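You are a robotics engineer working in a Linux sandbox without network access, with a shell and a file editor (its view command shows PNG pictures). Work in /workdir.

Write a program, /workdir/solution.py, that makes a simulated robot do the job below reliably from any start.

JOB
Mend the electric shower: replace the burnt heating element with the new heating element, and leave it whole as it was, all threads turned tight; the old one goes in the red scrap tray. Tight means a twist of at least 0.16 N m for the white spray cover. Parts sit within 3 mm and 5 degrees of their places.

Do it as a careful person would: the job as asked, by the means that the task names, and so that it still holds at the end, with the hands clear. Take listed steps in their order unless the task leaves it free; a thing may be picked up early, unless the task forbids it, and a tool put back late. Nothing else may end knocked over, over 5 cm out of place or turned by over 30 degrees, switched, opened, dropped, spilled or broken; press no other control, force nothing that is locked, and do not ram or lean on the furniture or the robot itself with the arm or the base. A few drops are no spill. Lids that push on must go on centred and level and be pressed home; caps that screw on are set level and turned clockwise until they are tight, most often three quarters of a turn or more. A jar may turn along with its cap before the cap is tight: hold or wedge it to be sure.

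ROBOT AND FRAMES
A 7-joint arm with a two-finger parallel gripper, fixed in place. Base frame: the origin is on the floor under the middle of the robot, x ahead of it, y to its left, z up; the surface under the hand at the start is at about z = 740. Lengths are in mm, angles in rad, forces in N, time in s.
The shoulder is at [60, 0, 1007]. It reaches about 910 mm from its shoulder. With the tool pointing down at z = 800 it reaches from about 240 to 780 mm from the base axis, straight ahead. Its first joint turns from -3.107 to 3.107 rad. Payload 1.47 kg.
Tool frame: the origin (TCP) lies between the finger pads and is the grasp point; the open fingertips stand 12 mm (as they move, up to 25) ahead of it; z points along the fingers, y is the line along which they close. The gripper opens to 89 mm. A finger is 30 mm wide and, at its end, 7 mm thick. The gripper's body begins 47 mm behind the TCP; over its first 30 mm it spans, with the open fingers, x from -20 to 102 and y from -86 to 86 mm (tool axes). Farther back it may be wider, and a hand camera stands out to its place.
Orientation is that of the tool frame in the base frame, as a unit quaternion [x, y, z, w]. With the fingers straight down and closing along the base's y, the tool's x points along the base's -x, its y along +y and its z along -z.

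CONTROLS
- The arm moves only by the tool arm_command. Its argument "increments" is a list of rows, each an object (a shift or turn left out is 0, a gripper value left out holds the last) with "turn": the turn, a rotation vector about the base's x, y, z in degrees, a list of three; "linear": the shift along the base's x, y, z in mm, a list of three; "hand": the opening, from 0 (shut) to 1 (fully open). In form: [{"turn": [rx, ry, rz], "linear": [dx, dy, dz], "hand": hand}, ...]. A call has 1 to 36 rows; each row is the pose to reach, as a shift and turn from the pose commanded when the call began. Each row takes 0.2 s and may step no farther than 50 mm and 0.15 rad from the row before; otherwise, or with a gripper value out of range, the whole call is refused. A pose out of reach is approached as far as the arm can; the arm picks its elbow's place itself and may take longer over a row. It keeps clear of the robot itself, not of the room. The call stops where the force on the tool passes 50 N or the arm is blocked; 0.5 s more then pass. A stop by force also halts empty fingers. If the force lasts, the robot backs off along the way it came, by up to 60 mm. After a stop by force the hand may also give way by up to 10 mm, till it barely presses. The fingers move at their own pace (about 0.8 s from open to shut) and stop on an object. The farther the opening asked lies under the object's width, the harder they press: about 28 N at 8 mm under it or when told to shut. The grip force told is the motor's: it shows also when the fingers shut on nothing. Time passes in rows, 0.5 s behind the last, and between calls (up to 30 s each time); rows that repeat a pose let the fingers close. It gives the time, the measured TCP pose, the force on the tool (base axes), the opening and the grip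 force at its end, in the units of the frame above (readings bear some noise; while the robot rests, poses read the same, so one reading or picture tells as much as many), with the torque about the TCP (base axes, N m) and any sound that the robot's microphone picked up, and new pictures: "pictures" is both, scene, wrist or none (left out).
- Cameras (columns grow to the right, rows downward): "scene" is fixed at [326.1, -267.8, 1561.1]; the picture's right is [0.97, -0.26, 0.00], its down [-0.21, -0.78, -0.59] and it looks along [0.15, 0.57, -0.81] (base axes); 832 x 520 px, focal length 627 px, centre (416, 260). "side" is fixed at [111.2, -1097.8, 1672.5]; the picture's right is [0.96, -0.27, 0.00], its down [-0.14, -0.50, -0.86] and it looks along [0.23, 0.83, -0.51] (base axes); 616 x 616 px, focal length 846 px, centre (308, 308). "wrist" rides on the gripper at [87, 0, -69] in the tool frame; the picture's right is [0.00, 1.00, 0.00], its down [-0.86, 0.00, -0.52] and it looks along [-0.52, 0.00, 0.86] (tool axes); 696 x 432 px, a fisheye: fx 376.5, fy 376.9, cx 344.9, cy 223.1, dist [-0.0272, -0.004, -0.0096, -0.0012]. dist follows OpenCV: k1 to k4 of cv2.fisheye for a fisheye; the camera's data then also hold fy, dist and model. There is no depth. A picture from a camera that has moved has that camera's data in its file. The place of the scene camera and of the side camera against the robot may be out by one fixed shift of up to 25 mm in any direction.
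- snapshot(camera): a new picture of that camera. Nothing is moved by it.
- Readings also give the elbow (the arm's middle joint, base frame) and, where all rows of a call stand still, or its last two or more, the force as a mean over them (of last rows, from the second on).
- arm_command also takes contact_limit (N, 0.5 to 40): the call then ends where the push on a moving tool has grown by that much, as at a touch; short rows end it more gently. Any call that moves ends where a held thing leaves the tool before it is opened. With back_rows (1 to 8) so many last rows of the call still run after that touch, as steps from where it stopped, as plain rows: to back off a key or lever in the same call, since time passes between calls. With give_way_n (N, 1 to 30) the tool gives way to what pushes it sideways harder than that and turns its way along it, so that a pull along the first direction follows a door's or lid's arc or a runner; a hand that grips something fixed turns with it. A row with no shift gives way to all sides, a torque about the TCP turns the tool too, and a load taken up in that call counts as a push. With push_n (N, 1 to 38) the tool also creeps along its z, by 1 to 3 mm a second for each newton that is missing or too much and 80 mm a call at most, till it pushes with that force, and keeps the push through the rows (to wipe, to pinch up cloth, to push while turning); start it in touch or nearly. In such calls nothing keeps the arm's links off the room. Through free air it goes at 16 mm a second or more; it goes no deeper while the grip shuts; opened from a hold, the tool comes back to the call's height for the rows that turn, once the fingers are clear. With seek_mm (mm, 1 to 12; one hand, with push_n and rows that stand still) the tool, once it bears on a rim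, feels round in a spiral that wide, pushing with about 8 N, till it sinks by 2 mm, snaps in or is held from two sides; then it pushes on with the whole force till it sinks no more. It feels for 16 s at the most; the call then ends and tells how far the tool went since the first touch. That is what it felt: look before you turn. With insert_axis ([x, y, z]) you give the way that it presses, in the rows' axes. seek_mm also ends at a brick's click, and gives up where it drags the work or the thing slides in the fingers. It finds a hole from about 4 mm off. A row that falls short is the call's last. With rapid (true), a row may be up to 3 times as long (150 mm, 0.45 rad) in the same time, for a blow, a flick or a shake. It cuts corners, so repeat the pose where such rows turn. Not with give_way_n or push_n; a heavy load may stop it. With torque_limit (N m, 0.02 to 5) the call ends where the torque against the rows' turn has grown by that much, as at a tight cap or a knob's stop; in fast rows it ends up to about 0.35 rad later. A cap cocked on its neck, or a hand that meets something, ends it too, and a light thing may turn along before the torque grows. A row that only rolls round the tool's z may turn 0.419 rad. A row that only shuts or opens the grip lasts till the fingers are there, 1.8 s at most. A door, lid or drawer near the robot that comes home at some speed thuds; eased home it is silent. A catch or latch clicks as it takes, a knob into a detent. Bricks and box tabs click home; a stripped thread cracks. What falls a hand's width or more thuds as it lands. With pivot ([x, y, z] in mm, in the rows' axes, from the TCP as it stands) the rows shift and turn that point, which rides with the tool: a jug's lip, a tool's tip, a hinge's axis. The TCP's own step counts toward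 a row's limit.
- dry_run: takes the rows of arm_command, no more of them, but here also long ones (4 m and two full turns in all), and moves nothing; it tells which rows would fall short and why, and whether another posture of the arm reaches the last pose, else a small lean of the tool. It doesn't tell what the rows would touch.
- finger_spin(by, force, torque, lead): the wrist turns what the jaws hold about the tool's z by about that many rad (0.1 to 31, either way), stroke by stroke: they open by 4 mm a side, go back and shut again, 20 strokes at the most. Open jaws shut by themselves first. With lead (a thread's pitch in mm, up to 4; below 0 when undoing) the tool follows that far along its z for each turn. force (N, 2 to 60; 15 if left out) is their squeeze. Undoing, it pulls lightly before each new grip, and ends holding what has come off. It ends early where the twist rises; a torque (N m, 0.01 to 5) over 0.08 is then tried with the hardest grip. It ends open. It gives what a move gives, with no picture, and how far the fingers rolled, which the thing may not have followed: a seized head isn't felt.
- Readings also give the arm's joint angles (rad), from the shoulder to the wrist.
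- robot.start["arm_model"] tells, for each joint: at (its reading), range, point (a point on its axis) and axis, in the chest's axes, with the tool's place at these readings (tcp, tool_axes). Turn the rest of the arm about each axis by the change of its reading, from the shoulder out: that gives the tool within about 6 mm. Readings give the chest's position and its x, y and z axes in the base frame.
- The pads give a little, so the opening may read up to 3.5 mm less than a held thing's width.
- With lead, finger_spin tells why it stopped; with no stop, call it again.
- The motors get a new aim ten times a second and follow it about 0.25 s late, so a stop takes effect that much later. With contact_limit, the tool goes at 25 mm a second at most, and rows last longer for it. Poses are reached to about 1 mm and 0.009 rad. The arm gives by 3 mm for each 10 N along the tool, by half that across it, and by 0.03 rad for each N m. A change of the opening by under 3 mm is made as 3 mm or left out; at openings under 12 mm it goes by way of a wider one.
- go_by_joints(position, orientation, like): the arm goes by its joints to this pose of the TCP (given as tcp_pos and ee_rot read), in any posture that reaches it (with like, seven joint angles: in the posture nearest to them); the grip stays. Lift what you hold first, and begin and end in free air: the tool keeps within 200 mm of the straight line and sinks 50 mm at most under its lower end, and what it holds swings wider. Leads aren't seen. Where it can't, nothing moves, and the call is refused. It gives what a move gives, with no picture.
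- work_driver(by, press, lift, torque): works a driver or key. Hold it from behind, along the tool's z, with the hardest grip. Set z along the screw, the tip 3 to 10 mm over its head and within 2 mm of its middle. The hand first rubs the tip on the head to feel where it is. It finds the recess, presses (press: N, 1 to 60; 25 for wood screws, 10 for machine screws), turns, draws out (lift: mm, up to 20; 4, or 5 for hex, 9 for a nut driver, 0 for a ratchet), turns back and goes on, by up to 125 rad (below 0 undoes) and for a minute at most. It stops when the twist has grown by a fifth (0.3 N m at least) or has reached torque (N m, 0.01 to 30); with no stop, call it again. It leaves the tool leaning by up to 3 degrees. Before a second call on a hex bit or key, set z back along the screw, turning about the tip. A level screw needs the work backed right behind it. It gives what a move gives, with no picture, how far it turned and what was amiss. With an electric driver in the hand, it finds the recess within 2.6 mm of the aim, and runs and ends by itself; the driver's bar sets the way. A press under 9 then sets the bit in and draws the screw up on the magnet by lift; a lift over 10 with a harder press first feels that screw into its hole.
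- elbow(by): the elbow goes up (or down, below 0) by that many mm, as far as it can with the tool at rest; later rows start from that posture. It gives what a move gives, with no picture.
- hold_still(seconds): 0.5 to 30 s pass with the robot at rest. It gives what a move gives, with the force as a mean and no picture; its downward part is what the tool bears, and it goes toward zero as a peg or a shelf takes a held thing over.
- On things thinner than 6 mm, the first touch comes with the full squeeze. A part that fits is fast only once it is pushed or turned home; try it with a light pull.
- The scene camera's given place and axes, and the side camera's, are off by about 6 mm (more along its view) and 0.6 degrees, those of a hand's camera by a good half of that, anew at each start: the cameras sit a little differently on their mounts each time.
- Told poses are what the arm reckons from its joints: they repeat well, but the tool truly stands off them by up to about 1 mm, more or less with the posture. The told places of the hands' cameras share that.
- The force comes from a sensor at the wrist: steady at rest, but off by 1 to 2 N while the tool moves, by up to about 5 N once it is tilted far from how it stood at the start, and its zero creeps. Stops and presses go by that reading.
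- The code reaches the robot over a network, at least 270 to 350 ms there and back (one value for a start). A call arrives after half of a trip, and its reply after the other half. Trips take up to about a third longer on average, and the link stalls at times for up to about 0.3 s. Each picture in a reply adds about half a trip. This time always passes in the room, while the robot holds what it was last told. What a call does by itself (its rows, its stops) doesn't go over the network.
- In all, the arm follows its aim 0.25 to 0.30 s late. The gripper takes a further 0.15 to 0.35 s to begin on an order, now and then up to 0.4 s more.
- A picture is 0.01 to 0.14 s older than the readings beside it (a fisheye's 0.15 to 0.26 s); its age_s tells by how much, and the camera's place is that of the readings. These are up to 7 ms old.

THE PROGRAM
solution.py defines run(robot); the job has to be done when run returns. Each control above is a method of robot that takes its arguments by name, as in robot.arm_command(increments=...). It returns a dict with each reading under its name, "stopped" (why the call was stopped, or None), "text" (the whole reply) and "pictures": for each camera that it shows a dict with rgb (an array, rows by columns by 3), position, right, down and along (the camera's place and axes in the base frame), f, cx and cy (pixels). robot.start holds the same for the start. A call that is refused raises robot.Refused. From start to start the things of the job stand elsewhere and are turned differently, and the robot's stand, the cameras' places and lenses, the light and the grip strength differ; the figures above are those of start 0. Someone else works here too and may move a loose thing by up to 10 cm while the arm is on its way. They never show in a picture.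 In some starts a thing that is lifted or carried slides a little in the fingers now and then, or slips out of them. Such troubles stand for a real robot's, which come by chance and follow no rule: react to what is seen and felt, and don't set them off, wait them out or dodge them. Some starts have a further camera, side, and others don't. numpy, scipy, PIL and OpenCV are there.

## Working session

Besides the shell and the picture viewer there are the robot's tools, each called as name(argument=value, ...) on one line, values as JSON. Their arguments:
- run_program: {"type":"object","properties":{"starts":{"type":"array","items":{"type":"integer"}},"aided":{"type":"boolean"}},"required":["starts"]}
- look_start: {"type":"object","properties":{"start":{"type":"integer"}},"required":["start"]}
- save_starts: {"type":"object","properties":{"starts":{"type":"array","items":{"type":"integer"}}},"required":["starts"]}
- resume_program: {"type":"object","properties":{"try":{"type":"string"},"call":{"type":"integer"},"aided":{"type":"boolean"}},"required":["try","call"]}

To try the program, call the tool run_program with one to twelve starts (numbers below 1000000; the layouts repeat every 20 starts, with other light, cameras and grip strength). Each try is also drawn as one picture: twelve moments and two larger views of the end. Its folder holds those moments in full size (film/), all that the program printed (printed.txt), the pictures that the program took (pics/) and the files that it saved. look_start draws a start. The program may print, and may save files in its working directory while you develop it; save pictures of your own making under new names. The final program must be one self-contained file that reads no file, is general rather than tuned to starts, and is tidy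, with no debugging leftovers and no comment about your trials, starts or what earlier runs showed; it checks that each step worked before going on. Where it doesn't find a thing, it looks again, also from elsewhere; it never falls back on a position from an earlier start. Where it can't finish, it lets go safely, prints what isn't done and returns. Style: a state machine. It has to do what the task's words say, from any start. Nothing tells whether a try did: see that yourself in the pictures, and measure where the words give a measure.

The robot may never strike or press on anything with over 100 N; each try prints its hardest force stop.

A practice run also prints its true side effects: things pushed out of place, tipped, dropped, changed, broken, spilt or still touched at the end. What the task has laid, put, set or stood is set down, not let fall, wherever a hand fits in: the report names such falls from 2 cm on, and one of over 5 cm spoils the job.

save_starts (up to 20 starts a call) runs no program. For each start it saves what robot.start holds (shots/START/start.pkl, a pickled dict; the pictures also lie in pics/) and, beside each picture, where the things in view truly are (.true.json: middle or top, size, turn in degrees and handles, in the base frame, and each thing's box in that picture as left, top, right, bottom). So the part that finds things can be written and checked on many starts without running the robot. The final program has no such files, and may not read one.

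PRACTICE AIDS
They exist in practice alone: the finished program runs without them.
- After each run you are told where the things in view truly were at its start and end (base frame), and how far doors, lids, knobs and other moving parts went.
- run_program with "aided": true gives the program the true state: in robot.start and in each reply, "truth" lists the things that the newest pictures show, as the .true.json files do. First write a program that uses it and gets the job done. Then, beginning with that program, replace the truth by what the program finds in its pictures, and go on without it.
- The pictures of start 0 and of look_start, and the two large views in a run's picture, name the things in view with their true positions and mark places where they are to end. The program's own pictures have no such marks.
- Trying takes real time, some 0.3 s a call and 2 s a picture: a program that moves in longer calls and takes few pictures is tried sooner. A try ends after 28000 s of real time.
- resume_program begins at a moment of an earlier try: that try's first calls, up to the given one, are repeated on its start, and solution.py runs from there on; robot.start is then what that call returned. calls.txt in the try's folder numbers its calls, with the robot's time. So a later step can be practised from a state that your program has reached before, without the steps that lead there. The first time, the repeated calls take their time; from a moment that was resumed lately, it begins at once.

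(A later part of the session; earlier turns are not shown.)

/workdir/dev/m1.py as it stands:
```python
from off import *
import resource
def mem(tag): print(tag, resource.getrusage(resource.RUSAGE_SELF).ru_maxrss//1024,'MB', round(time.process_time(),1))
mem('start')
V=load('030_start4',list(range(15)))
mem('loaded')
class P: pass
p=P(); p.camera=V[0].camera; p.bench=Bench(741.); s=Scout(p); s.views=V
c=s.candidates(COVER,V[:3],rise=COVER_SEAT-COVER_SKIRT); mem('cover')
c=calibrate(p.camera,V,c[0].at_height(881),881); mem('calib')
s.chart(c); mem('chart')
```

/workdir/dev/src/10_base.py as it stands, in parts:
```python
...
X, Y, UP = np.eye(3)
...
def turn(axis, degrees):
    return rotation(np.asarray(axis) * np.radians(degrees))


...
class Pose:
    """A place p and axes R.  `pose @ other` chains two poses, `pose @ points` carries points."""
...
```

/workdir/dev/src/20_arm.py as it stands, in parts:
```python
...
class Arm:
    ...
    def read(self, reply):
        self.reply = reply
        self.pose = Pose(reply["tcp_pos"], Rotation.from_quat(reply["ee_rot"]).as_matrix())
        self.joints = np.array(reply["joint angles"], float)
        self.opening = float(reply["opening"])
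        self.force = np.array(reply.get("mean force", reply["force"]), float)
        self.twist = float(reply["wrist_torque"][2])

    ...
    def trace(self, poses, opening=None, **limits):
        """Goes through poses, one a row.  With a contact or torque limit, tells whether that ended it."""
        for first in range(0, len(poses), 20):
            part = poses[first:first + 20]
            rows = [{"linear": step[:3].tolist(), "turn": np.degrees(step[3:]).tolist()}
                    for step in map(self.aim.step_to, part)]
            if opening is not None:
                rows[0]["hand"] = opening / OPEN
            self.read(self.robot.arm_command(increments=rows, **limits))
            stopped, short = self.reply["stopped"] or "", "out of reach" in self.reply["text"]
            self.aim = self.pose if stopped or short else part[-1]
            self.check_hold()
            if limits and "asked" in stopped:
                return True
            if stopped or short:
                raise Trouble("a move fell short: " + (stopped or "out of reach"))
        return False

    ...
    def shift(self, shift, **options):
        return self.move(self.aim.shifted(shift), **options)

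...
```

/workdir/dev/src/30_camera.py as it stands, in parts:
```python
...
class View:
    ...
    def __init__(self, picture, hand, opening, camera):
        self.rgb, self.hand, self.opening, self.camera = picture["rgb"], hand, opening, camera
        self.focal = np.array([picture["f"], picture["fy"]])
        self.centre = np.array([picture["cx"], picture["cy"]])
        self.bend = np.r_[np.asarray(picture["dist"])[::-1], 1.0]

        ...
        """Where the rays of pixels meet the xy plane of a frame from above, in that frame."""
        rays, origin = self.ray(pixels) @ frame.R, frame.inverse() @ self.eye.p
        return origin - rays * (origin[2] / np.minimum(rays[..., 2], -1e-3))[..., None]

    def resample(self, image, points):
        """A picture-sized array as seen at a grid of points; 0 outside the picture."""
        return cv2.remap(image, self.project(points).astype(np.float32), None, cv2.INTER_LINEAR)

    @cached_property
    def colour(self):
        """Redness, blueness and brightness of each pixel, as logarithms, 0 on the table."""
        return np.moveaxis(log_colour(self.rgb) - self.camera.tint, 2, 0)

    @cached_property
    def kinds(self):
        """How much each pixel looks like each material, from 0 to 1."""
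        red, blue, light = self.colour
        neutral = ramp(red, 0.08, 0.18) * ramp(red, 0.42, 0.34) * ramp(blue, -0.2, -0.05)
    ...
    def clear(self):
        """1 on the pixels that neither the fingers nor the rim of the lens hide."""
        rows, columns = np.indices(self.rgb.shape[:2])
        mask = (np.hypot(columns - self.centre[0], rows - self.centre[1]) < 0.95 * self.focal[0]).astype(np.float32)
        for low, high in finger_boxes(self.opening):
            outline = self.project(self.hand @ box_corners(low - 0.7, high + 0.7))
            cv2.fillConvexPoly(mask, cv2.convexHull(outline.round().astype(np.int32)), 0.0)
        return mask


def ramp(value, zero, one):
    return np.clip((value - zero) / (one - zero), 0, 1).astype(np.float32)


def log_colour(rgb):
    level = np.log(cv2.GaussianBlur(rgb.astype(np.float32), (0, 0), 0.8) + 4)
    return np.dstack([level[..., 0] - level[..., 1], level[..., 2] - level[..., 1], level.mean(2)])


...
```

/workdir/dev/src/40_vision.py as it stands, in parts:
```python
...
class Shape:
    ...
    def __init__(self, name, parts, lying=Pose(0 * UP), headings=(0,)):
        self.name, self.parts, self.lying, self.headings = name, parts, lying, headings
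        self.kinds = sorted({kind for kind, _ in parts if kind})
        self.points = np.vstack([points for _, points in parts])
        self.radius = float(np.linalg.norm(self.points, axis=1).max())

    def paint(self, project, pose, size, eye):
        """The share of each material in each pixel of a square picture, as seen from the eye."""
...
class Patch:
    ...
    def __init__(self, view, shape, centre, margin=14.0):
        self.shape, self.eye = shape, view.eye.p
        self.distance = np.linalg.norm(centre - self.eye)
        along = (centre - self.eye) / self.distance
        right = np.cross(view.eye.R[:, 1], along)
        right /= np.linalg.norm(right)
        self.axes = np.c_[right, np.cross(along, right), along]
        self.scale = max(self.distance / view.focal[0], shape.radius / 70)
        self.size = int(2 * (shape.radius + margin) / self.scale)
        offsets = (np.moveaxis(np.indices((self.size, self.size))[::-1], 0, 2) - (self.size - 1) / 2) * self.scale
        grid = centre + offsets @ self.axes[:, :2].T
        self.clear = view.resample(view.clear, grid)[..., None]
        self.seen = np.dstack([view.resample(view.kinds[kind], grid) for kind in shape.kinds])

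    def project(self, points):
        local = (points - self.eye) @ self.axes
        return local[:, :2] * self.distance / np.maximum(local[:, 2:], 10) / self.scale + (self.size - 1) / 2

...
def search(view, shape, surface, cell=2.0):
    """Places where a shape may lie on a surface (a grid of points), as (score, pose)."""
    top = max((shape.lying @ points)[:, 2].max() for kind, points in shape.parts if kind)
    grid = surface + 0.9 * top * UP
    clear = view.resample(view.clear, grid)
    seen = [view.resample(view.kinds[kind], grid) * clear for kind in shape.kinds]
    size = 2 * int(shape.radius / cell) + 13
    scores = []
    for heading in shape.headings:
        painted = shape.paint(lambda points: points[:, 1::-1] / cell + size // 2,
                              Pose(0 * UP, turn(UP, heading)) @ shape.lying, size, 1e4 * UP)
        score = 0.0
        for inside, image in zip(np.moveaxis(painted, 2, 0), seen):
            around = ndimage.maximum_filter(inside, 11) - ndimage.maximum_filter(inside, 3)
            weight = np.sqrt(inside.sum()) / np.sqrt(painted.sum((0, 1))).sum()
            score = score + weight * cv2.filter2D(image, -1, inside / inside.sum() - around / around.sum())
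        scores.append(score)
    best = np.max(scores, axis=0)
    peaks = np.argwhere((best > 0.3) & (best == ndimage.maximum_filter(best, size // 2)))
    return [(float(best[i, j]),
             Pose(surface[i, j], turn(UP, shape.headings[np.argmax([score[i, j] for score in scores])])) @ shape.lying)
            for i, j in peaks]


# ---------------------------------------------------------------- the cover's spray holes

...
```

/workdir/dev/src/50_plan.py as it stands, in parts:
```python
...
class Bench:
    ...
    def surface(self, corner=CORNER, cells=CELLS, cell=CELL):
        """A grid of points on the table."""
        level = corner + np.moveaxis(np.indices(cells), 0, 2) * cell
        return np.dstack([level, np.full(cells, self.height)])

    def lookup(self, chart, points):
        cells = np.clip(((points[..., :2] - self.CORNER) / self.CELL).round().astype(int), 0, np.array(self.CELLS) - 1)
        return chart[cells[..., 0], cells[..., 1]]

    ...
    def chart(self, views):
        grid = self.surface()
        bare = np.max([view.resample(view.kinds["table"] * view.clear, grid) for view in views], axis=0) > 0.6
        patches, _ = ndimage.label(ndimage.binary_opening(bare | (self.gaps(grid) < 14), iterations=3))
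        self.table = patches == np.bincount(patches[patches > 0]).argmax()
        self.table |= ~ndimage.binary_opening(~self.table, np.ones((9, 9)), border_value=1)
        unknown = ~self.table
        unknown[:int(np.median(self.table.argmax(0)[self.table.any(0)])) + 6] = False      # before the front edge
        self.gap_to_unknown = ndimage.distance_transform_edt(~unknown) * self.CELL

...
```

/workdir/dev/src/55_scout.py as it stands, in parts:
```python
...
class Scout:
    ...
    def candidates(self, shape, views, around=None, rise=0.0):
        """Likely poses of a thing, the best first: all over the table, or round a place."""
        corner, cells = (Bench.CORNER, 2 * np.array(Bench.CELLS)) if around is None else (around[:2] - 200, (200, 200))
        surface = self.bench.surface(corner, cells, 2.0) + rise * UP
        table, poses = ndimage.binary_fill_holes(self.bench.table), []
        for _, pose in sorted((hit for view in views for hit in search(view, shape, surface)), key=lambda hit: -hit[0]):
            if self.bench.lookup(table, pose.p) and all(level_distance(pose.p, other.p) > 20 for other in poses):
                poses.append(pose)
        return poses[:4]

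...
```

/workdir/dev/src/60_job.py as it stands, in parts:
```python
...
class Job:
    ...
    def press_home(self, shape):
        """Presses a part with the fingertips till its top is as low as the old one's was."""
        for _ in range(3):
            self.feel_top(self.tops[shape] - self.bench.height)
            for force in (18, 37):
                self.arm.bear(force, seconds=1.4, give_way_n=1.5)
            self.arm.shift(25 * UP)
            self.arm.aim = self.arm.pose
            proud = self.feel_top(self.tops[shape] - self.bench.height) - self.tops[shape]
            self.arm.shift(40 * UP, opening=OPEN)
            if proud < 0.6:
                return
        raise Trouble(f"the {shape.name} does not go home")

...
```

run_program(starts=[25,45,65,85,105,125,145,165,185,205,225,245], aided=true)

```text
start 25: the program ran to its end; ended at 151 s after 63 calls; force stops 0; side effects: shower burnt was dropped, not set down; picture: runs/032_start25/film.png
truly, at the start (base frame, mm): new heating element middle [432.0, 463.0, 749.0], turned 164.0 degrees; white spray cover middle [570.0, 250.0, 850.0], turned -90.0 degrees; red scrap tray top [531.0, -6.0, 744.0], turned -58.0 degrees; element board middle [510.0, 440.0, 749.0], turned -90.0 degrees
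truly, at the end (base frame, mm): new heating element middle [432.0, 463.0, 749.0], turned 164.0 degrees; blue chamber cup middle [274.0, 91.0, 765.0], turned -54.0 degrees; white spray cover middle [370.0, 511.0, 787.0], turned 91.0 degrees; burnt heating element middle [472.0, 179.0, 749.0], turned -56.0 degrees; red scrap tray top [531.0, -6.0, 744.0], turned -58.0 degrees; element board middle [510.0, 440.0, 749.0], turned -90.0 degrees; red scrap tray middle [531.0, -6.0, 754.0], turned -58.0 degrees; leaflet middle [818.0, 508.0, 873.0], turned -97.0 degrees
DROP blue chamber cup d 46 out ([-296.0, -159.0, 765.0], -54.0, 90, [50.0, 49.0, 62.0])
DROP burnt heating element d 100 in ([-98.0, -71.0, 749.0], -56.0, 90, [26.0, 18.0, 54.0])

start 45: the program ran to its end; ended at 148 s after 63 calls; force stops 0; side effects: shower burnt was dropped, not set down; picture: runs/032_start45/film.png
truly, at the start (base frame, mm): new heating element middle [432.0, 463.0, 749.0], turned 164.0 degrees; white spray cover middle [570.0, 250.0, 850.0], turned -90.0 degrees; red scrap tray top [531.0, -6.0, 744.0], turned -58.0 degrees; red scrap tray middle [531.0, -6.0, 754.0], turned -58.0 degrees
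truly, at the end (base frame, mm): new heating element middle [432.0, 463.0, 749.0], turned 164.0 degrees; blue chamber cup middle [455.0, 194.0, 771.0], turned -92.0 degrees; white spray cover middle [369.0, 510.0, 787.0], turned 90.0 degrees; burnt heating element middle [451.0, 239.0, 752.0], turned -23.0 degrees; red scrap tray top [531.0, -6.0, 744.0], turned -58.0 degrees; element board middle [510.0, 440.0, 749.0], turned -90.0 degrees; red scrap tray middle [531.0, -6.0, 754.0], turned -58.0 degrees; leaflet middle [818.0, 508.0, 873.0], turned -97.0 degrees
DROP blue chamber cup d 93 in ([-116.0, -55.0, 771.0], -91.0, 0, [50.0, 49.0, 62.0])
DROP burnt heating element d 94 out ([-119.0, -11.0, 752.0], -23.0, 94, [26.0, 18.0, 54.0])

start 65: the program ran to its end; ended at 144 s after 63 calls; force stops 0; side effects: shower cup on the floor; shower burnt was dropped, not set down; picture: runs/032_start65/film.png
truly, at the start (base frame, mm): new heating element middle [432.0, 463.0, 749.0], turned 164.0 degrees; white spray cover middle [570.0, 250.0, 850.0], turned -90.0 degrees; red scrap tray top [531.0, -6.0, 744.0], turned -58.0 degrees; red scrap tray middle [531.0, -6.0, 754.0], turned -58.0 degrees
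truly, at the end (base frame, mm): new heating element middle [432.0, 463.0, 749.0], turned 164.0 degrees; white spray cover middle [370.0, 509.0, 787.0], turned 89.0 degrees; burnt heating element middle [696.0, 329.0, 763.0], turned -110.0 degrees; red scrap tray top [531.0, -6.0, 744.0], turned -58.0 degrees; red scrap tray middle [531.0, -6.0, 754.0], turned -58.0 degrees; element board middle [510.0, 440.0, 749.0], turned -90.0 degrees; leaflet middle [819.0, 508.0, 873.0], turned -97.0 degrees
DROP blue chamber cup d 101 out ([-370.0, -552.0, 60.0], 135.0, 94, [50.0, 49.0, 62.0])
DROP burnt heating element d 12 out ([126.0, 79.0, 763.0], -110.0, 37, [26.0, 18.0, 54.0])

start 85: the program ran to its end; ended at 149 s after 63 calls; force stops 0; side effects: none; picture: runs/032_start85/film.png
truly, at the start (base frame, mm): new heating element middle [432.0, 463.0, 749.0], turned 164.0 degrees; white spray cover middle [570.0, 250.0, 850.0], turned -90.0 degrees; red scrap tray top [531.0, -6.0, 744.0], turned -58.0 degrees
truly, at the end (base frame, mm): new heating element middle [432.0, 463.0, 749.0], turned 164.0 degrees; blue chamber cup middle [379.0, 161.0, 771.0], turned -51.0 degrees; white spray cover middle [368.0, 509.0, 787.0], turned 89.0 degrees; burnt heating element middle [555.0, 213.0, 819.0], turned -120.0 degrees; red scrap tray top [531.0, -6.0, 744.0], turned -58.0 degrees; element board middle [510.0, 440.0, 749.0], turned -90.0 degrees; red scrap tray middle [531.0, -6.0, 754.0], turned -58.0 degrees; leaflet middle [818.0, 508.0, 873.0], turned -97.0 degrees
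DROP blue chamber cup d 36 in ([-191.0, -89.0, 771.0], -51.0, 180, [50.0, 49.0, 62.0])
DROP burnt heating element d 9 in ([-15.0, -37.0, 819.0], -120.0, 90, [26.0, 18.0, 54.0])

start 105: the program ran to its end; ended at 149 s after 63 calls; force stops 0; side effects: shower burnt was dropped, not set down; picture: runs/032_start105/film.png
truly, at the start (base frame, mm): new heating element middle [432.0, 463.0, 749.0], turned 164.0 degrees; white spray cover middle [570.0, 250.0, 850.0], turned -90.0 degrees; red scrap tray top [531.0, -6.0, 744.0], turned -58.0 degrees; red scrap tray middle [531.0, -6.0, 754.0], turned -58.0 degrees
truly, at the end (base frame, mm): new heating element middle [432.0, 463.0, 749.0], turned 164.0 degrees; blue chamber cup middle [486.0, 92.0, 765.0], turned -24.0 degrees; white spray cover middle [370.0, 511.0, 787.0], turned 90.0 degrees; burnt heating element middle [451.0, 175.0, 749.0], turned 4.0 degrees; red scrap tray top [531.0, -6.0, 744.0], turned -58.0 degrees; element board middle [510.0, 440.0, 749.0], turned -90.0 degrees; red scrap tray middle [531.0, -6.0, 754.0], turned -58.0 degrees; leaflet middle [818.0, 508.0, 873.0], turned -97.0 degrees
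DROP blue chamber cup d 32 in ([-84.0, -158.0, 765.0], -24.0, 90, [50.0, 49.0, 62.0])
DROP burnt heating element d 100 in ([-119.0, -75.0, 749.0], 4.0, 90, [26.0, 18.0, 54.0])

start 125: the program ran to its end; ended at 150 s after 63 calls; force stops 0; side effects: shower burnt was dropped, not set down; picture: runs/032_start125/film.png
truly, at the start (base frame, mm): new heating element middle [432.0, 463.0, 749.0], turned 164.0 degrees; white spray cover middle [570.0, 250.0, 850.0], turned -90.0 degrees; red scrap tray top [531.0, -6.0, 744.0], turned -58.0 degrees
truly, at the end (base frame, mm): new heating element middle [432.0, 463.0, 749.0], turned 164.0 degrees; blue chamber cup middle [470.0, 265.0, 771.0], turned -83.0 degrees; white spray cover middle [370.0, 510.0, 787.0], turned 89.0 degrees; burnt heating element middle [414.0, 306.0, 749.0], turned 114.0 degrees; red scrap tray top [531.0, -6.0, 744.0], turned -58.0 degrees; element board middle [510.0, 440.0, 749.0], turned -90.0 degrees; red scrap tray middle [531.0, -6.0, 754.0], turned -58.0 degrees; leaflet middle [818.0, 508.0, 873.0], turned -97.0 degrees
DROP blue chamber cup d 81 in ([-98.0, 21.0, 771.0], -90.0, 0, [50.0, 49.0, 62.0])
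DROP burnt heating element d 108 out ([-156.0, 56.0, 749.0], 114.0, 90, [26.0, 18.0, 54.0])

start 145: the program ran to its end; ended at 151 s after 63 calls; force stops 0; side effects: shower burnt was dropped, not set down; picture: runs/032_start145/film.png
truly, at the start (base frame, mm): new heating element middle [432.0, 463.0, 749.0], turned 164.0 degrees; white spray cover middle [570.0, 250.0, 850.0], turned -90.0 degrees; red scrap tray top [531.0, -6.0, 744.0], turned -58.0 degrees
truly, at the end (base frame, mm): 
DROP blue chamber cup d 107 in None
DROP burnt heating element d 11 out None

start 165: the program ran to its end; ended at 145 s after 63 calls; force stops 0; side effects: shower burnt was dropped, not set down; picture: runs/032_start165/film.png
truly, at the start (base frame, mm): new heating element middle [432.0, 463.0, 749.0], turned 164.0 degrees; white spray cover middle [570.0, 250.0, 850.0], turned -90.0 degrees; red scrap tray top [531.0, -6.0, 744.0], turned -58.0 degrees; element board middle [510.0, 440.0, 749.0], turned -90.0 degrees
truly, at the end (base frame, mm): new heating element middle [432.0, 463.0, 749.0], turned 164.0 degrees; blue chamber cup middle [198.0, 374.0, 765.0], turned 107.0 degrees; white spray cover middle [371.0, 509.0, 787.0], turned 90.0 degrees; burnt heating element middle [482.0, 269.0, 752.0], turned -75.0 degrees; red scrap tray top [531.0, -6.0, 744.0], turned -58.0 degrees; element board middle [510.0, 440.0, 749.0], turned -90.0 degrees; red scrap tray middle [531.0, -6.0, 754.0], turned -58.0 degrees; leaflet middle [818.0, 508.0, 873.0], turned -97.0 degrees
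DROP blue chamber cup d 52 out ([-372.0, 124.0, 765.0], 107.0, 89, [50.0, 49.0, 62.0])
DROP burnt heating element d 24 in ([-88.0, 19.0, 752.0], -75.0, 94, [26.0, 18.0, 54.0])

start 185: the program ran to its end; ended at 149 s after 63 calls; force stops 0; side effects: shower burnt was dropped, not set down; picture: runs/032_start185/film.png
truly, at the start (base frame, mm): new heating element middle [432.0, 463.0, 749.0], turned 164.0 degrees; white spray cover middle [570.0, 250.0, 850.0], turned -90.0 degrees; red scrap tray top [531.0, -6.0, 744.0], turned -58.0 degrees; red scrap tray middle [531.0, -6.0, 754.0], turned -58.0 degrees
truly, at the end (base frame, mm): new heating element middle [432.0, 463.0, 749.0], turned 164.0 degrees; blue chamber cup middle [411.0, 220.0, 771.0], turned -90.0 degrees; white spray cover middle [370.0, 510.0, 787.0], turned 91.0 degrees; burnt heating element middle [568.0, 356.0, 749.0], turned 67.0 degrees; red scrap tray top [531.0, -6.0, 744.0], turned -58.0 degrees; element board middle [510.0, 440.0, 749.0], turned -90.0 degrees; red scrap tray middle [531.0, -6.0, 754.0], turned -58.0 degrees; leaflet middle [818.0, 508.0, 873.0], turned -97.0 degrees
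DROP blue chamber cup d 60 in ([-159.0, -30.0, 771.0], -90.0, 180, [50.0, 49.0, 62.0])
DROP burnt heating element d 8 in ([-2.0, 106.0, 749.0], 67.0, 90, [26.0, 18.0, 54.0])

start 205: the program ran to its end; ended at 148 s after 63 calls; force stops 0; side effects: none; picture: runs/032_start205/film.png
truly, at the start (base frame, mm): new heating element middle [432.0, 463.0, 749.0], turned 164.0 degrees; white spray cover middle [570.0, 250.0, 850.0], turned -90.0 degrees; red scrap tray top [531.0, -6.0, 744.0], turned -58.0 degrees; element board middle [510.0, 440.0, 749.0], turned -90.0 degrees
truly, at the end (base frame, mm): new heating element middle [432.0, 463.0, 749.0], turned 164.0 degrees; blue chamber cup middle [300.0, 234.0, 765.0], turned -87.0 degrees; white spray cover middle [370.0, 510.0, 787.0], turned 90.0 degrees; burnt heating element middle [608.0, 242.0, 819.0], turned -104.0 degrees; red scrap tray top [531.0, -6.0, 744.0], turned -58.0 degrees; element board middle [510.0, 440.0, 749.0], turned -90.0 degrees; red scrap tray middle [531.0, -6.0, 754.0], turned -58.0 degrees; leaflet middle [818.0, 508.0, 873.0], turned -97.0 degrees
DROP blue chamber cup d 91 out ([-270.0, -16.0, 765.0], -87.0, 90, [50.0, 49.0, 62.0])
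DROP burnt heating element d 21 out ([38.0, -8.0, 819.0], -104.0, 90, [26.0, 18.0, 54.0])

start 225: the program ran to its end; ended at 148 s after 63 calls; force stops 0; side effects: none; picture: runs/032_start225/film.png
truly, at the start (base frame, mm): new heating element middle [432.0, 463.0, 749.0], turned 164.0 degrees; white spray cover middle [570.0, 250.0, 850.0], turned -90.0 degrees; red scrap tray top [531.0, -6.0, 744.0], turned -58.0 degrees
truly, at the end (base frame, mm): 
DROP blue chamber cup d 77 out None
DROP burnt heating element d 78 out None

start 245: the program ran to its end; ended at 152 s after 63 calls; force stops 0; side effects: none; picture: runs/032_start245/film.png
truly, at the start (base frame, mm): new heating element middle [432.0, 463.0, 749.0], turned 164.0 degrees; white spray cover middle [570.0, 250.0, 850.0], turned -90.0 degrees; red scrap tray top [531.0, -6.0, 744.0], turned -58.0 degrees
truly, at the end (base frame, mm): new heating element middle [432.0, 463.0, 749.0], turned 164.0 degrees; blue chamber cup middle [452.0, 242.0, 771.0], turned -90.0 degrees; white spray cover middle [370.0, 510.0, 787.0], turned 85.0 degrees; burnt heating element middle [570.0, 209.0, 819.0], turned -125.0 degrees; red scrap tray top [531.0, -6.0, 744.0], turned -58.0 degrees; element board middle [510.0, 440.0, 749.0], turned -90.0 degrees; red scrap tray middle [531.0, -6.0, 754.0], turned -58.0 degrees; leaflet middle [818.0, 508.0, 873.0], turned -97.0 degrees
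DROP blue chamber cup d 109 in ([-118.0, -8.0, 771.0], -90.0, 0, [50.0, 49.0, 62.0])
DROP burnt heating element d 9 out ([0.0, -41.0, 819.0], -125.0, 90, [26.0, 18.0, 54.0])
```

```bash
cd /workdir/runs; ls 032_start85/pics; python3 ../dev/mont.py $(for s in 85 205 245 45 65 185; do ls 032_start$s/pics/*wrist.png | tail -1; done) -c 2 -s 1.0 -g 1.2
```

```text
000_scene.json
000_scene.png
000_side.json
000_side.png
000_wrist.json
000_wrist.png
070_scene.json
070_scene.png
071_wrist.json
071_wrist.png
072_scene.json
072_scene.png
073_wrist.json
073_wrist.png
084_scene.json
084_scene.png
085_wrist.json
085_wrist.png
```

View /workdir/tmp/a.png

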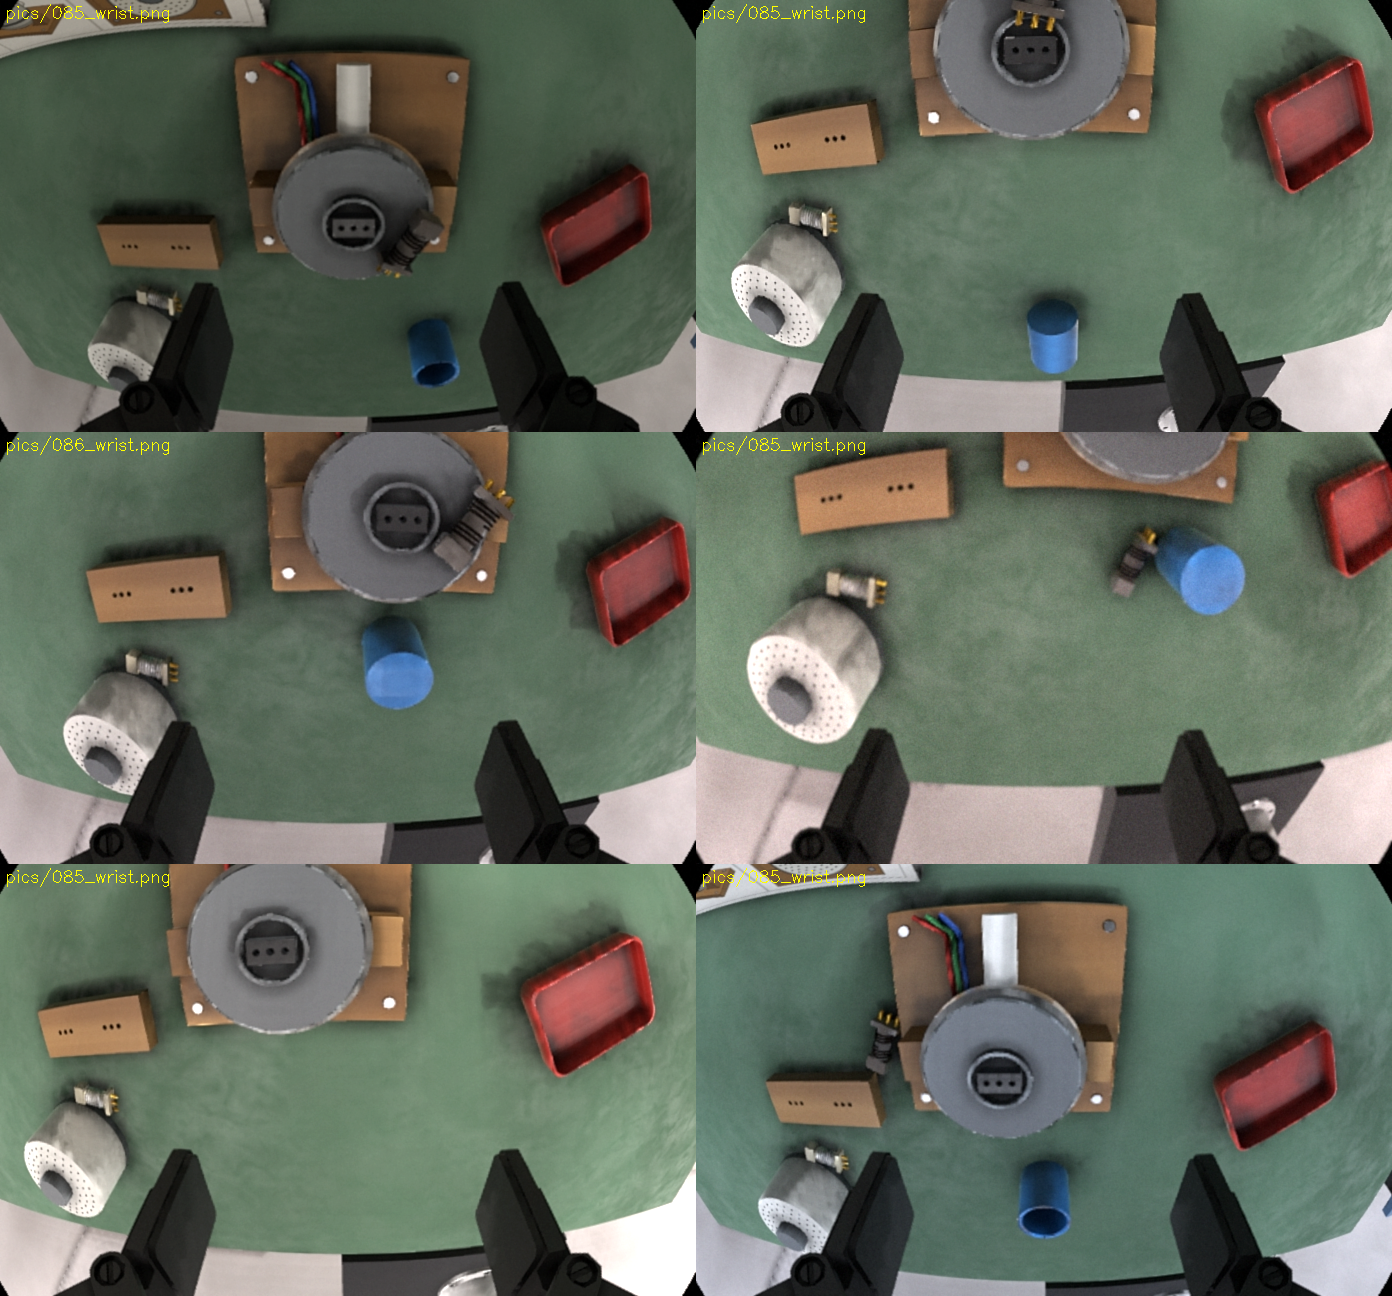

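```bash
cd /workdir/dev; python3 - <<'E'
p='src/30_camera.py'; s=open(p).read()
old=s[s.index("    def resample(self"):s.index("    @cached_property\n    def clear")]
new='''    def shows(self, materials, grid):
        """For a grid of points: how much each looks like each material, and whether it is in plain view."""
        pixels = self.project(grid).astype(np.float32)
        colour = np.moveaxis(cv2.remap(log_colour(self.rgb), pixels, None, cv2.INTER_LINEAR) - self.camera.tint, 2, 0)
        clear = cv2.remap(self.clear, pixels, None, cv2.INTER_NEAREST)[..., None]
        return np.dstack([material(*colour) for material in materials]) * clear, clear

'''
s=s.replace(old,new)
s=s.replace("< 0.95 * self.focal[0]).astype(np.float32)","< 0.95 * self.focal[0]).astype(np.uint8)").replace("astype(np.int32)), 0.0)","astype(np.int32)), 0)")
s=s.replace("cv2.remap(log_colour(self.rgb), pixels","cv2.remap(self.colour, pixels")
s=s.replace("        self.focal = np.array","        self.colour = log_colour(self.rgb)\n        self.focal = np.array")
s+='''

# Materials: how much a colour looks like each, from 0 to 1.  Redness, blueness and
# brightness are logarithms, and 0 on the table.

def table(red, blue, light):
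    return ramp(red, 0.17, 0.11) * ramp(abs(blue), 0.24, 0.16) * ramp(light, -1.5, -1.2)


def pale(red, blue, light):
    return ramp(red, 0.08, 0.18) * ramp(red, 0.42, 0.34) * ramp(blue, -0.2, -0.05) * ramp(light, -0.45, 0.05)


def white(red, blue, light):
    return pale(red, blue, light) * ramp(light, 0.3, 0.5)


def sooty(red, blue, light):
    return ramp(red, 0.1, 0.2) * ramp(red, 0.75, 0.55) * ramp(light, 0.0, -0.3)


def brass(red, blue, light):
    return ramp(blue, -0.22, -0.5) * ramp(red, 0.15, 0.3)


def wood(red, blue, light):
    return ramp(red, 0.2, 0.38) * ramp(red, 0.85, 0.7) * ramp(blue, 0.04, -0.06)


def red_plastic(red, blue, light):
    return ramp(red, 0.45, 0.75) * ramp(blue, -0.15, -0.05)


def blue_plastic(red, blue, light):
    return ramp(blue - red, 0.12, 0.36)
'''
open(p,'w').write(s)
p='src/40_vision.py'; s=open(p).read()
for a,b in (('"brass"','brass'),('"pale"','pale'),('"sooty"','sooty'),('"blue"','blue_plastic'),('"white"','white'),('"red"','red_plastic'),('"wood"','wood')): s=s.replace(a,b)
s=s.replace("self.kinds = sorted({kind for kind, _ in parts if kind})","self.kinds = list(dict.fromkeys(kind for kind, _ in parts if kind))")
s=s.replace('''        self.clear = view.resample(view.clear, grid)[..., None]
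        self.seen = np.dstack([view.resample(view.kinds[kind], grid) for kind in shape.kinds])
''','''        self.seen, self.clear = view.shows(shape.kinds, grid)
''')
old=s[s.index("    grid = surface + 0.9"):s.index("# ---------------------------------------------------------------- the cover's spray holes")]
new='''    seen = cv2.split(view.shows(shape.kinds, surface + 0.9 * top * UP)[0])
    size = 2 * int(shape.radius / cell) + 13
    best, headings = np.zeros((2, *surface.shape[:2]), np.float32)
    for heading in shape.headings:
        painted = shape.paint(lambda points: points[:, 1::-1] / cell + size // 2,
                              Pose(0 * UP, turn(UP, heading)) @ shape.lying, size, 1e4 * UP)
        score = 0.0
        for inside, image in zip(np.moveaxis(painted, 2, 0), seen):
            around = ndimage.maximum_filter(inside, 11) - ndimage.maximum_filter(inside, 3)
            weight = np.sqrt(inside.sum()) / np.sqrt(painted.sum((0, 1))).sum()
            score = score + weight * cv2.filter2D(image, -1, inside / inside.sum() - around / around.sum())
        headings[score > best], best = heading, np.maximum(best, score)
    peaks = np.argwhere((best > 0.3) & (best == ndimage.maximum_filter(best, size // 2)))
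    return [(float(best[i, j]), Pose(surface[i, j], turn(UP, headings[i, j])) @ shape.lying) for i, j in peaks]


'''
s=s.replace(old,new)
open(p,'w').write(s)
p='src/50_plan.py'; s=open(p).read()
s=s.replace('''np.max([view.resample(view.kinds["table"] * view.clear, grid) for view in views], axis=0) > 0.6''','''np.dstack([view.shows([table], grid)[0] for view in views]).max(2) > 0.6''')
open(p,'w').write(s)
p='src/55_scout.py'; s=open(p).read()
s=s.replace("table, poses = ndimage","on_table, poses = ndimage").replace("lookup(table, pose.p)","lookup(on_table, pose.p)")
open(p,'w').write(s)
p='src/20_arm.py'; s=open(p).read()
s=s.replace('''            self.aim = self.pose if stopped or short else part[-1]
''','''            strayed = not limits and np.linalg.norm(self.pose.p - part[-1].p) > 2 and np.linalg.norm(self.force) < 3
            self.aim = self.pose if stopped or short or strayed else part[-1]
''')
open(p,'w').write(s)
p='src/60_job.py'; s=open(p).read()
s=s.replace('''            self.arm.shift(25 * UP)
            self.arm.aim = self.arm.pose
''','''            self.arm.shift(25 * UP, rest=5)
''')
open(p,'w').write(s)
E
python3 m1.py; ./build.sh dev; cat > sum.sh <<'E'
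#!/bin/bash
# summary of the logs of a batch
for r in /workdir/runs/$1_*; do echo "-- $(basename $r) $(grep '^==' $r/log.txt | tail -1)"; grep -E "${2:-TROUBLE|SUNK|##}" $r/log.txt | cut -c1-${3:-170}; done
E
chmod +x sum.sh; rm -f ../runs/0{03,04,05,07,08,09,10,11,12,15,17,18,21,22,24,25,26,27}*/*.pkl
```

```text
start 93 MB 0.7
loaded 170 MB 0.8
cover 229 MB 1.1
calib 229 MB 2.4
chart 253 MB 21.5
1436 ../solution.py
```

run_program(starts=[0,3,6,7,9,11,12,13,14,15], aided=true)

```text
start 0: the program ran to its end; ended at 341 s after 149 calls; force stops 0; side effects: shower burnt is still touched; picture: runs/033_start0/film.png
truly, at the start (base frame, mm): new heating element middle [483.0, 226.0, 754.0], turned -98.0 degrees; white spray cover middle [570.0, 150.0, 850.0], turned -90.0 degrees; red scrap tray top [458.0, 16.0, 744.0], turned -60.0 degrees; element board middle [510.0, 340.0, 749.0], turned -90.0 degrees
truly, at the end (base frame, mm): new heating element middle [483.0, 226.0, 754.0], turned -98.0 degrees; blue chamber cup middle [319.0, 411.0, 771.0], turned -90.0 degrees; white spray cover middle [301.0, -50.0, 787.0], turned 165.0 degrees; burnt heating element middle [435.0, 19.0, 936.0], turned -88.0 degrees; red scrap tray top [458.0, 16.0, 744.0], turned -60.0 degrees; red scrap tray middle [458.0, 16.0, 754.0], turned -60.0 degrees; element board middle [510.0, 340.0, 749.0], turned -90.0 degrees
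!! TROUBLE scrap_burnt Trouble the scrap tray does not stay in sight | p [423.1  18.  954.9] op 19.5 q [ 0.83 -0.97 -0.8   2.82 -1.08  0.77  0.77] call 147 ['scrap_burnt', 'approach']
   truth {'new heating element': ([483.0, 226.0, 754.0], -98.0, 105), 'blue chamber cup': ([319.0, 411.0, 771.0], -90.0, 0), 'white spray cover': ([301.0, -50.0, 787.0], 165.0, 0), 'burnt heating element': ([435.0, 19.0, 936.0], -88.0, 31)}
not done: scrap_burnt the scrap tray does not stay in sight

start 3: the program ran to its end; ended at 657 s after 292 calls; force stops 0; side effects: none; picture: runs/033_start3/film.png
truly, at the start (base frame, mm): new heating element middle [578.0, 621.0, 749.0], turned 125.0 degrees; white spray cover middle [570.0, 400.0, 850.0], turned -90.0 degrees; red scrap tray top [397.0, 313.0, 744.0], turned -105.0 degrees
truly, at the end (base frame, mm): white spray cover middle [570.0, 400.0, 850.0], turned 148.0 degrees; burnt heating element middle [397.0, 309.0, 753.0], turned 12.0 degrees; red scrap tray top [397.0, 313.0, 744.0], turned -105.0 degrees; red scrap tray middle [397.0, 313.0, 754.0], turned -105.0 degrees; element board middle [510.0, 590.0, 749.0], turned -90.0 degrees; leaflet middle [829.0, 517.0, 873.0], turned -85.0 degrees

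start 6: the program ran to its end; ended at 448 s after 228 calls; force stops 0; side effects: shower element is still touched; picture: runs/033_start6/film.png
truly, at the start (base frame, mm): new heating element middle [434.0, 400.0, 749.0], turned -102.0 degrees; white spray cover middle [570.0, 250.0, 850.0], turned -90.0 degrees; red scrap tray top [527.0, 59.0, 744.0], turned -125.0 degrees; red scrap tray middle [527.0, 59.0, 754.0], turned -125.0 degrees
truly, at the end (base frame, mm): new heating element middle [574.0, 250.0, 848.0], turned 90.0 degrees; blue chamber cup middle [339.0, -50.0, 771.0], turned -85.0 degrees; white spray cover middle [342.0, 172.0, 787.0], turned 153.0 degrees; burnt heating element middle [528.0, 58.0, 753.0], turned -24.0 degrees; red scrap tray top [527.0, 59.0, 744.0], turned -125.0 degrees; red scrap tray middle [527.0, 59.0, 754.0], turned -125.0 degrees; element board middle [510.0, 440.0, 749.0], turned -90.0 degrees; leaflet middle [853.0, 424.0, 873.0], turned -91.0 degrees
!! TROUBLE plug_new Trouble the pins did not find their holes | p [552.1 249.5 882.3] op 20.0 q [ 0.21  0.18  0.27  2.25 -1.11  0.34 -1.69] call 226 ['plug_new']
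   truth {'new heating element': ([574.0, 250.0, 848.0], 90.0, 2), 'white spray cover': ([342.0, 172.0, 787.0], 153.0, 0), 'burnt heating element': ([528.0, 58.0, 753.0], -24.0, 90), 'blue chamber cup': ([339.0, -50.0, 771.0], -85.0, 0)}
not done: plug_new the pins did not find their holes

start 7: the program ran to its end; ended at 367 s after 158 calls; force stops 0; side effects: none; picture: runs/033_start7/film.png
truly, at the start (base frame, mm): new heating element middle [618.0, 399.0, 749.0], turned 88.0 degrees; white spray cover middle [570.0, 300.0, 850.0], turned -90.0 degrees; red scrap tray top [559.0, 86.0, 744.0], turned -123.0 degrees; red scrap tray middle [559.0, 86.0, 754.0], turned -123.0 degrees
truly, at the end (base frame, mm): new heating element middle [339.0, 92.0, 749.0], turned -2.0 degrees; blue chamber cup middle [359.0, 470.0, 771.0], turned -90.0 degrees; white spray cover middle [369.0, 375.0, 787.0], turned 149.0 degrees; burnt heating element middle [559.0, 81.0, 753.0], turned -20.0 degrees; red scrap tray top [559.0, 86.0, 744.0], turned -123.0 degrees; red scrap tray middle [559.0, 86.0, 754.0], turned -123.0 degrees; element board middle [510.0, 490.0, 749.0], turned -90.0 degrees
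!! TROUBLE fetch_new Trouble there is no free way for the hand | p [347.4  90.7 824. ] op 88.8 q [-1.95  0.5   2.17  2.79 -0.62  0.75  0.81] call 156 ['fetch_new', 'find', 'look_at', 'travel']
   truth {'new heating element': ([339.0, 92.0, 749.0], -2.0, 90), 'white spray cover': ([369.0, 375.0, 787.0], 149.0, 0), 'blue chamber cup': ([359.0, 470.0, 771.0], -90.0, 0), 'burnt heating element': ([559.0, 81.0, 753.0], -20.0, 90)}
not done: fetch_new there is no free way for the hand

start 9: the program ran to its end; ended at 529 s after 247 calls; force stops 0; side effects: none; picture: runs/033_start9/film.png
truly, at the start (base frame, mm): new heating element middle [541.0, 152.0, 749.0], turned 85.0 degrees; white spray cover middle [570.0, 50.0, 850.0], turned -90.0 degrees; red scrap tray top [626.0, -150.0, 744.0], turned -75.0 degrees; element board middle [510.0, 240.0, 749.0], turned -90.0 degrees
truly, at the end (base frame, mm): new heating element middle [570.0, 50.0, 838.0], turned 91.0 degrees; blue chamber cup middle [343.0, -204.0, 771.0], turned -91.0 degrees; white spray cover middle [321.0, 50.0, 787.0], turned 174.0 degrees; burnt heating element middle [626.0, -153.0, 753.0], turned -43.0 degrees; red scrap tray top [626.0, -150.0, 744.0], turned -75.0 degrees; red scrap tray middle [626.0, -150.0, 754.0], turned -75.0 degrees; element board middle [510.0, 240.0, 749.0], turned -90.0 degrees
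!! TROUBLE fetch_cup Trouble the grip missed the blue cup | p [ 359.2 -130.4  795.6] op 0.0 q [-0.15 -0.13 -0.28  2.76 -0.07  0.51 -0.36] call 245 ['fetch_cup', 'fetch', 'shut']
   truth {'new heating element': ([570.0, 50.0, 838.0], 91.0, 0), 'blue chamber cup': ([343.0, -204.0, 771.0], -91.0, 0), 'white spray cover': ([321.0, 50.0, 787.0], 174.0, 0), 'burnt heating element': ([626.0, -153.0, 753.0], -43.0, 90)}
not done: fetch_cup the grip missed the blue cup

start 11: the program ran to its end; ended at 313 s after 132 calls; force stops 0; side effects: none; picture: runs/033_start11/film.png
truly, at the start (base frame, mm): new heating element middle [444.0, 453.0, 749.0], turned 71.0 degrees; white spray cover middle [570.0, 300.0, 850.0], turned -90.0 degrees; red scrap tray top [461.0, 107.0, 744.0], turned -122.0 degrees
truly, at the end (base frame, mm): new heating element middle [444.0, 453.0, 749.0], turned 71.0 degrees; white spray cover middle [320.0, 230.0, 787.0], turned 149.0 degrees; burnt heating element middle [462.0, 106.0, 753.0], turned -16.0 degrees; red scrap tray top [461.0, 107.0, 744.0], turned -122.0 degrees; red scrap tray middle [461.0, 107.0, 754.0], turned -122.0 degrees; element board middle [510.0, 490.0, 749.0], turned -90.0 degrees
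!! TROUBLE check_scrap Trouble there is no free way for the hand | p [456.3  95.1 835.6] op 88.7 q [-1.65  0.84  1.45  2.65  0.12  0.35 -1.68] call 130 ['check_scrap', 'find', 'look_at', 'travel']
   truth {'new heating element': ([444.0, 453.0, 749.0], 71.0, 90), 'white spray cover': ([320.0, 230.0, 787.0], 149.0, 0), 'burnt heating element': ([462.0, 106.0, 753.0], -16.0, 90)}
not done: check_scrap there is no free way for the hand

start 12: the program ran to its end; ended at 603 s after 267 calls; force stops 0; side effects: none; picture: runs/033_start12/film.png
truly, at the start (base frame, mm): new heating element middle [599.0, 438.0, 749.0], turned -119.0 degrees; white spray cover middle [570.0, 250.0, 850.0], turned -90.0 degrees; red scrap tray top [417.0, 95.0, 744.0], turned -122.0 degrees; red scrap tray middle [417.0, 95.0, 754.0], turned -122.0 degrees
truly, at the end (base frame, mm): new heating element middle [570.0, 250.0, 838.0], turned 90.0 degrees; white spray cover middle [570.0, 250.0, 850.0], turned 161.0 degrees; burnt heating element middle [414.0, 92.0, 753.0], turned -16.0 degrees; red scrap tray top [417.0, 95.0, 744.0], turned -122.0 degrees; element board middle [510.0, 440.0, 749.0], turned -90.0 degrees; red scrap tray middle [417.0, 95.0, 754.0], turned -122.0 degrees; leaflet middle [849.0, 430.0, 873.0], turned -82.0 degrees

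start 13: the program ran to its end; ended at 243 s after 94 calls; force stops 0; side effects: none; picture: runs/033_start13/film.png
truly, at the start (base frame, mm): new heating element middle [604.0, 521.0, 749.0], turned -71.0 degrees; white spray cover middle [570.0, 350.0, 850.0], turned -90.0 degrees; red scrap tray top [419.0, 161.0, 744.0], turned -111.0 degrees
truly, at the end (base frame, mm): new heating element middle [604.0, 521.0, 749.0], turned -71.0 degrees; white spray cover middle [586.0, 369.0, 849.0], turned 84.0 degrees; red scrap tray top [419.0, 161.0, 744.0], turned -111.0 degrees; leaflet middle [779.0, 471.0, 873.0], turned -82.0 degrees; element board middle [510.0, 540.0, 749.0], turned -90.0 degrees; red scrap tray middle [419.0, 161.0, 754.0], turned -111.0 degrees
!! TROUBLE park_cover Slipped the fingers are empty | p [ 555.7  352.4 1008.8] op 0.0 q [ 0.54  0.48  0.12  1.28 -0.06  1.39  1.57] call 92 ['park_cover', 'park', 'travel', 'trace', 'check_hold']
   truth {'new heating element': ([604.0, 521.0, 749.0], -71.0, 90), 'white spray cover': ([586.0, 369.0, 849.0], 84.0, 16)}
not done: park_cover the fingers are empty

start 14: the program ran to its end; ended at 356 s after 146 calls; force stops 0; side effects: none; picture: runs/033_start14/film.png
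truly, at the start (base frame, mm): new heating element middle [594.0, 604.0, 749.0], turned -46.0 degrees; white spray cover middle [570.0, 400.0, 850.0], turned -90.0 degrees; red scrap tray top [521.0, 170.0, 744.0], turned -87.0 degrees; red scrap tray middle [521.0, 170.0, 754.0], turned -87.0 degrees
truly, at the end (base frame, mm): new heating element middle [341.0, 211.0, 749.0], turned -12.0 degrees; blue chamber cup middle [339.0, 590.0, 771.0], turned -90.0 degrees; white spray cover middle [320.0, 390.0, 787.0], turned 143.0 degrees; burnt heating element middle [518.0, 168.0, 753.0], turned -11.0 degrees; red scrap tray top [521.0, 170.0, 744.0], turned -87.0 degrees; red scrap tray middle [521.0, 170.0, 754.0], turned -87.0 degrees; element board middle [510.0, 590.0, 749.0], turned -90.0 degrees
!! TROUBLE fetch_new Trouble there is no free way for the hand | p [334.9 190.7 831. ] op 88.8 q [-1.63  0.67  1.89  2.86 -0.81  0.47 -0.34] call 144 ['fetch_new', 'find', 'look_at', 'travel']
   truth {'new heating element': ([341.0, 211.0, 749.0], -12.0, 90), 'white spray cover': ([320.0, 390.0, 787.0], 143.0, 0), 'burnt heating element': ([518.0, 168.0, 753.0], -11.0, 90), 'blue chamber cup': ([339.0, 590.0, 771.0], -90.0, 0)}
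not done: fetch_new there is no free way for the hand

start 15: the program ran to its end; ended at 281 s after 115 calls; force stops 0; side effects: none; picture: runs/033_start15/film.png
truly, at the start (base frame, mm): new heating element middle [473.0, 317.0, 749.0], turned -19.0 degrees; white spray cover middle [570.0, 300.0, 850.0], turned -90.0 degrees; red scrap tray top [509.0, 115.0, 744.0], turned -99.0 degrees
truly, at the end (base frame, mm): new heating element middle [473.0, 317.0, 749.0], turned -19.0 degrees; blue chamber cup middle [369.0, 495.0, 765.0], turned -106.0 degrees; white spray cover middle [321.0, 130.0, 787.0], turned 149.0 degrees; burnt heating element middle [570.0, 300.0, 838.0], turned -90.0 degrees; red scrap tray top [509.0, 115.0, 744.0], turned -99.0 degrees; element board middle [510.0, 490.0, 749.0], turned -90.0 degrees; red scrap tray middle [509.0, 115.0, 754.0], turned -99.0 degrees
!! TROUBLE park_cup Slipped the fingers are empty | p [320.1 511.  840.9] op 31.6 q [ 0.97  0.49  0.15  1.77 -0.09  0.9   1.16] call 113 ['park_cup', 'park', 'travel', 'trace', 'check_hold']
   truth {'new heating element': ([473.0, 317.0, 749.0], -19.0, 90), 'blue chamber cup': ([369.0, 495.0, 765.0], -106.0, 90), 'white spray cover': ([321.0, 130.0, 787.0], 149.0, 0), 'burnt heating element': ([570.0, 300.0, 838.0], -90.0, 0)}
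not done: park_cup the fingers are empty
```

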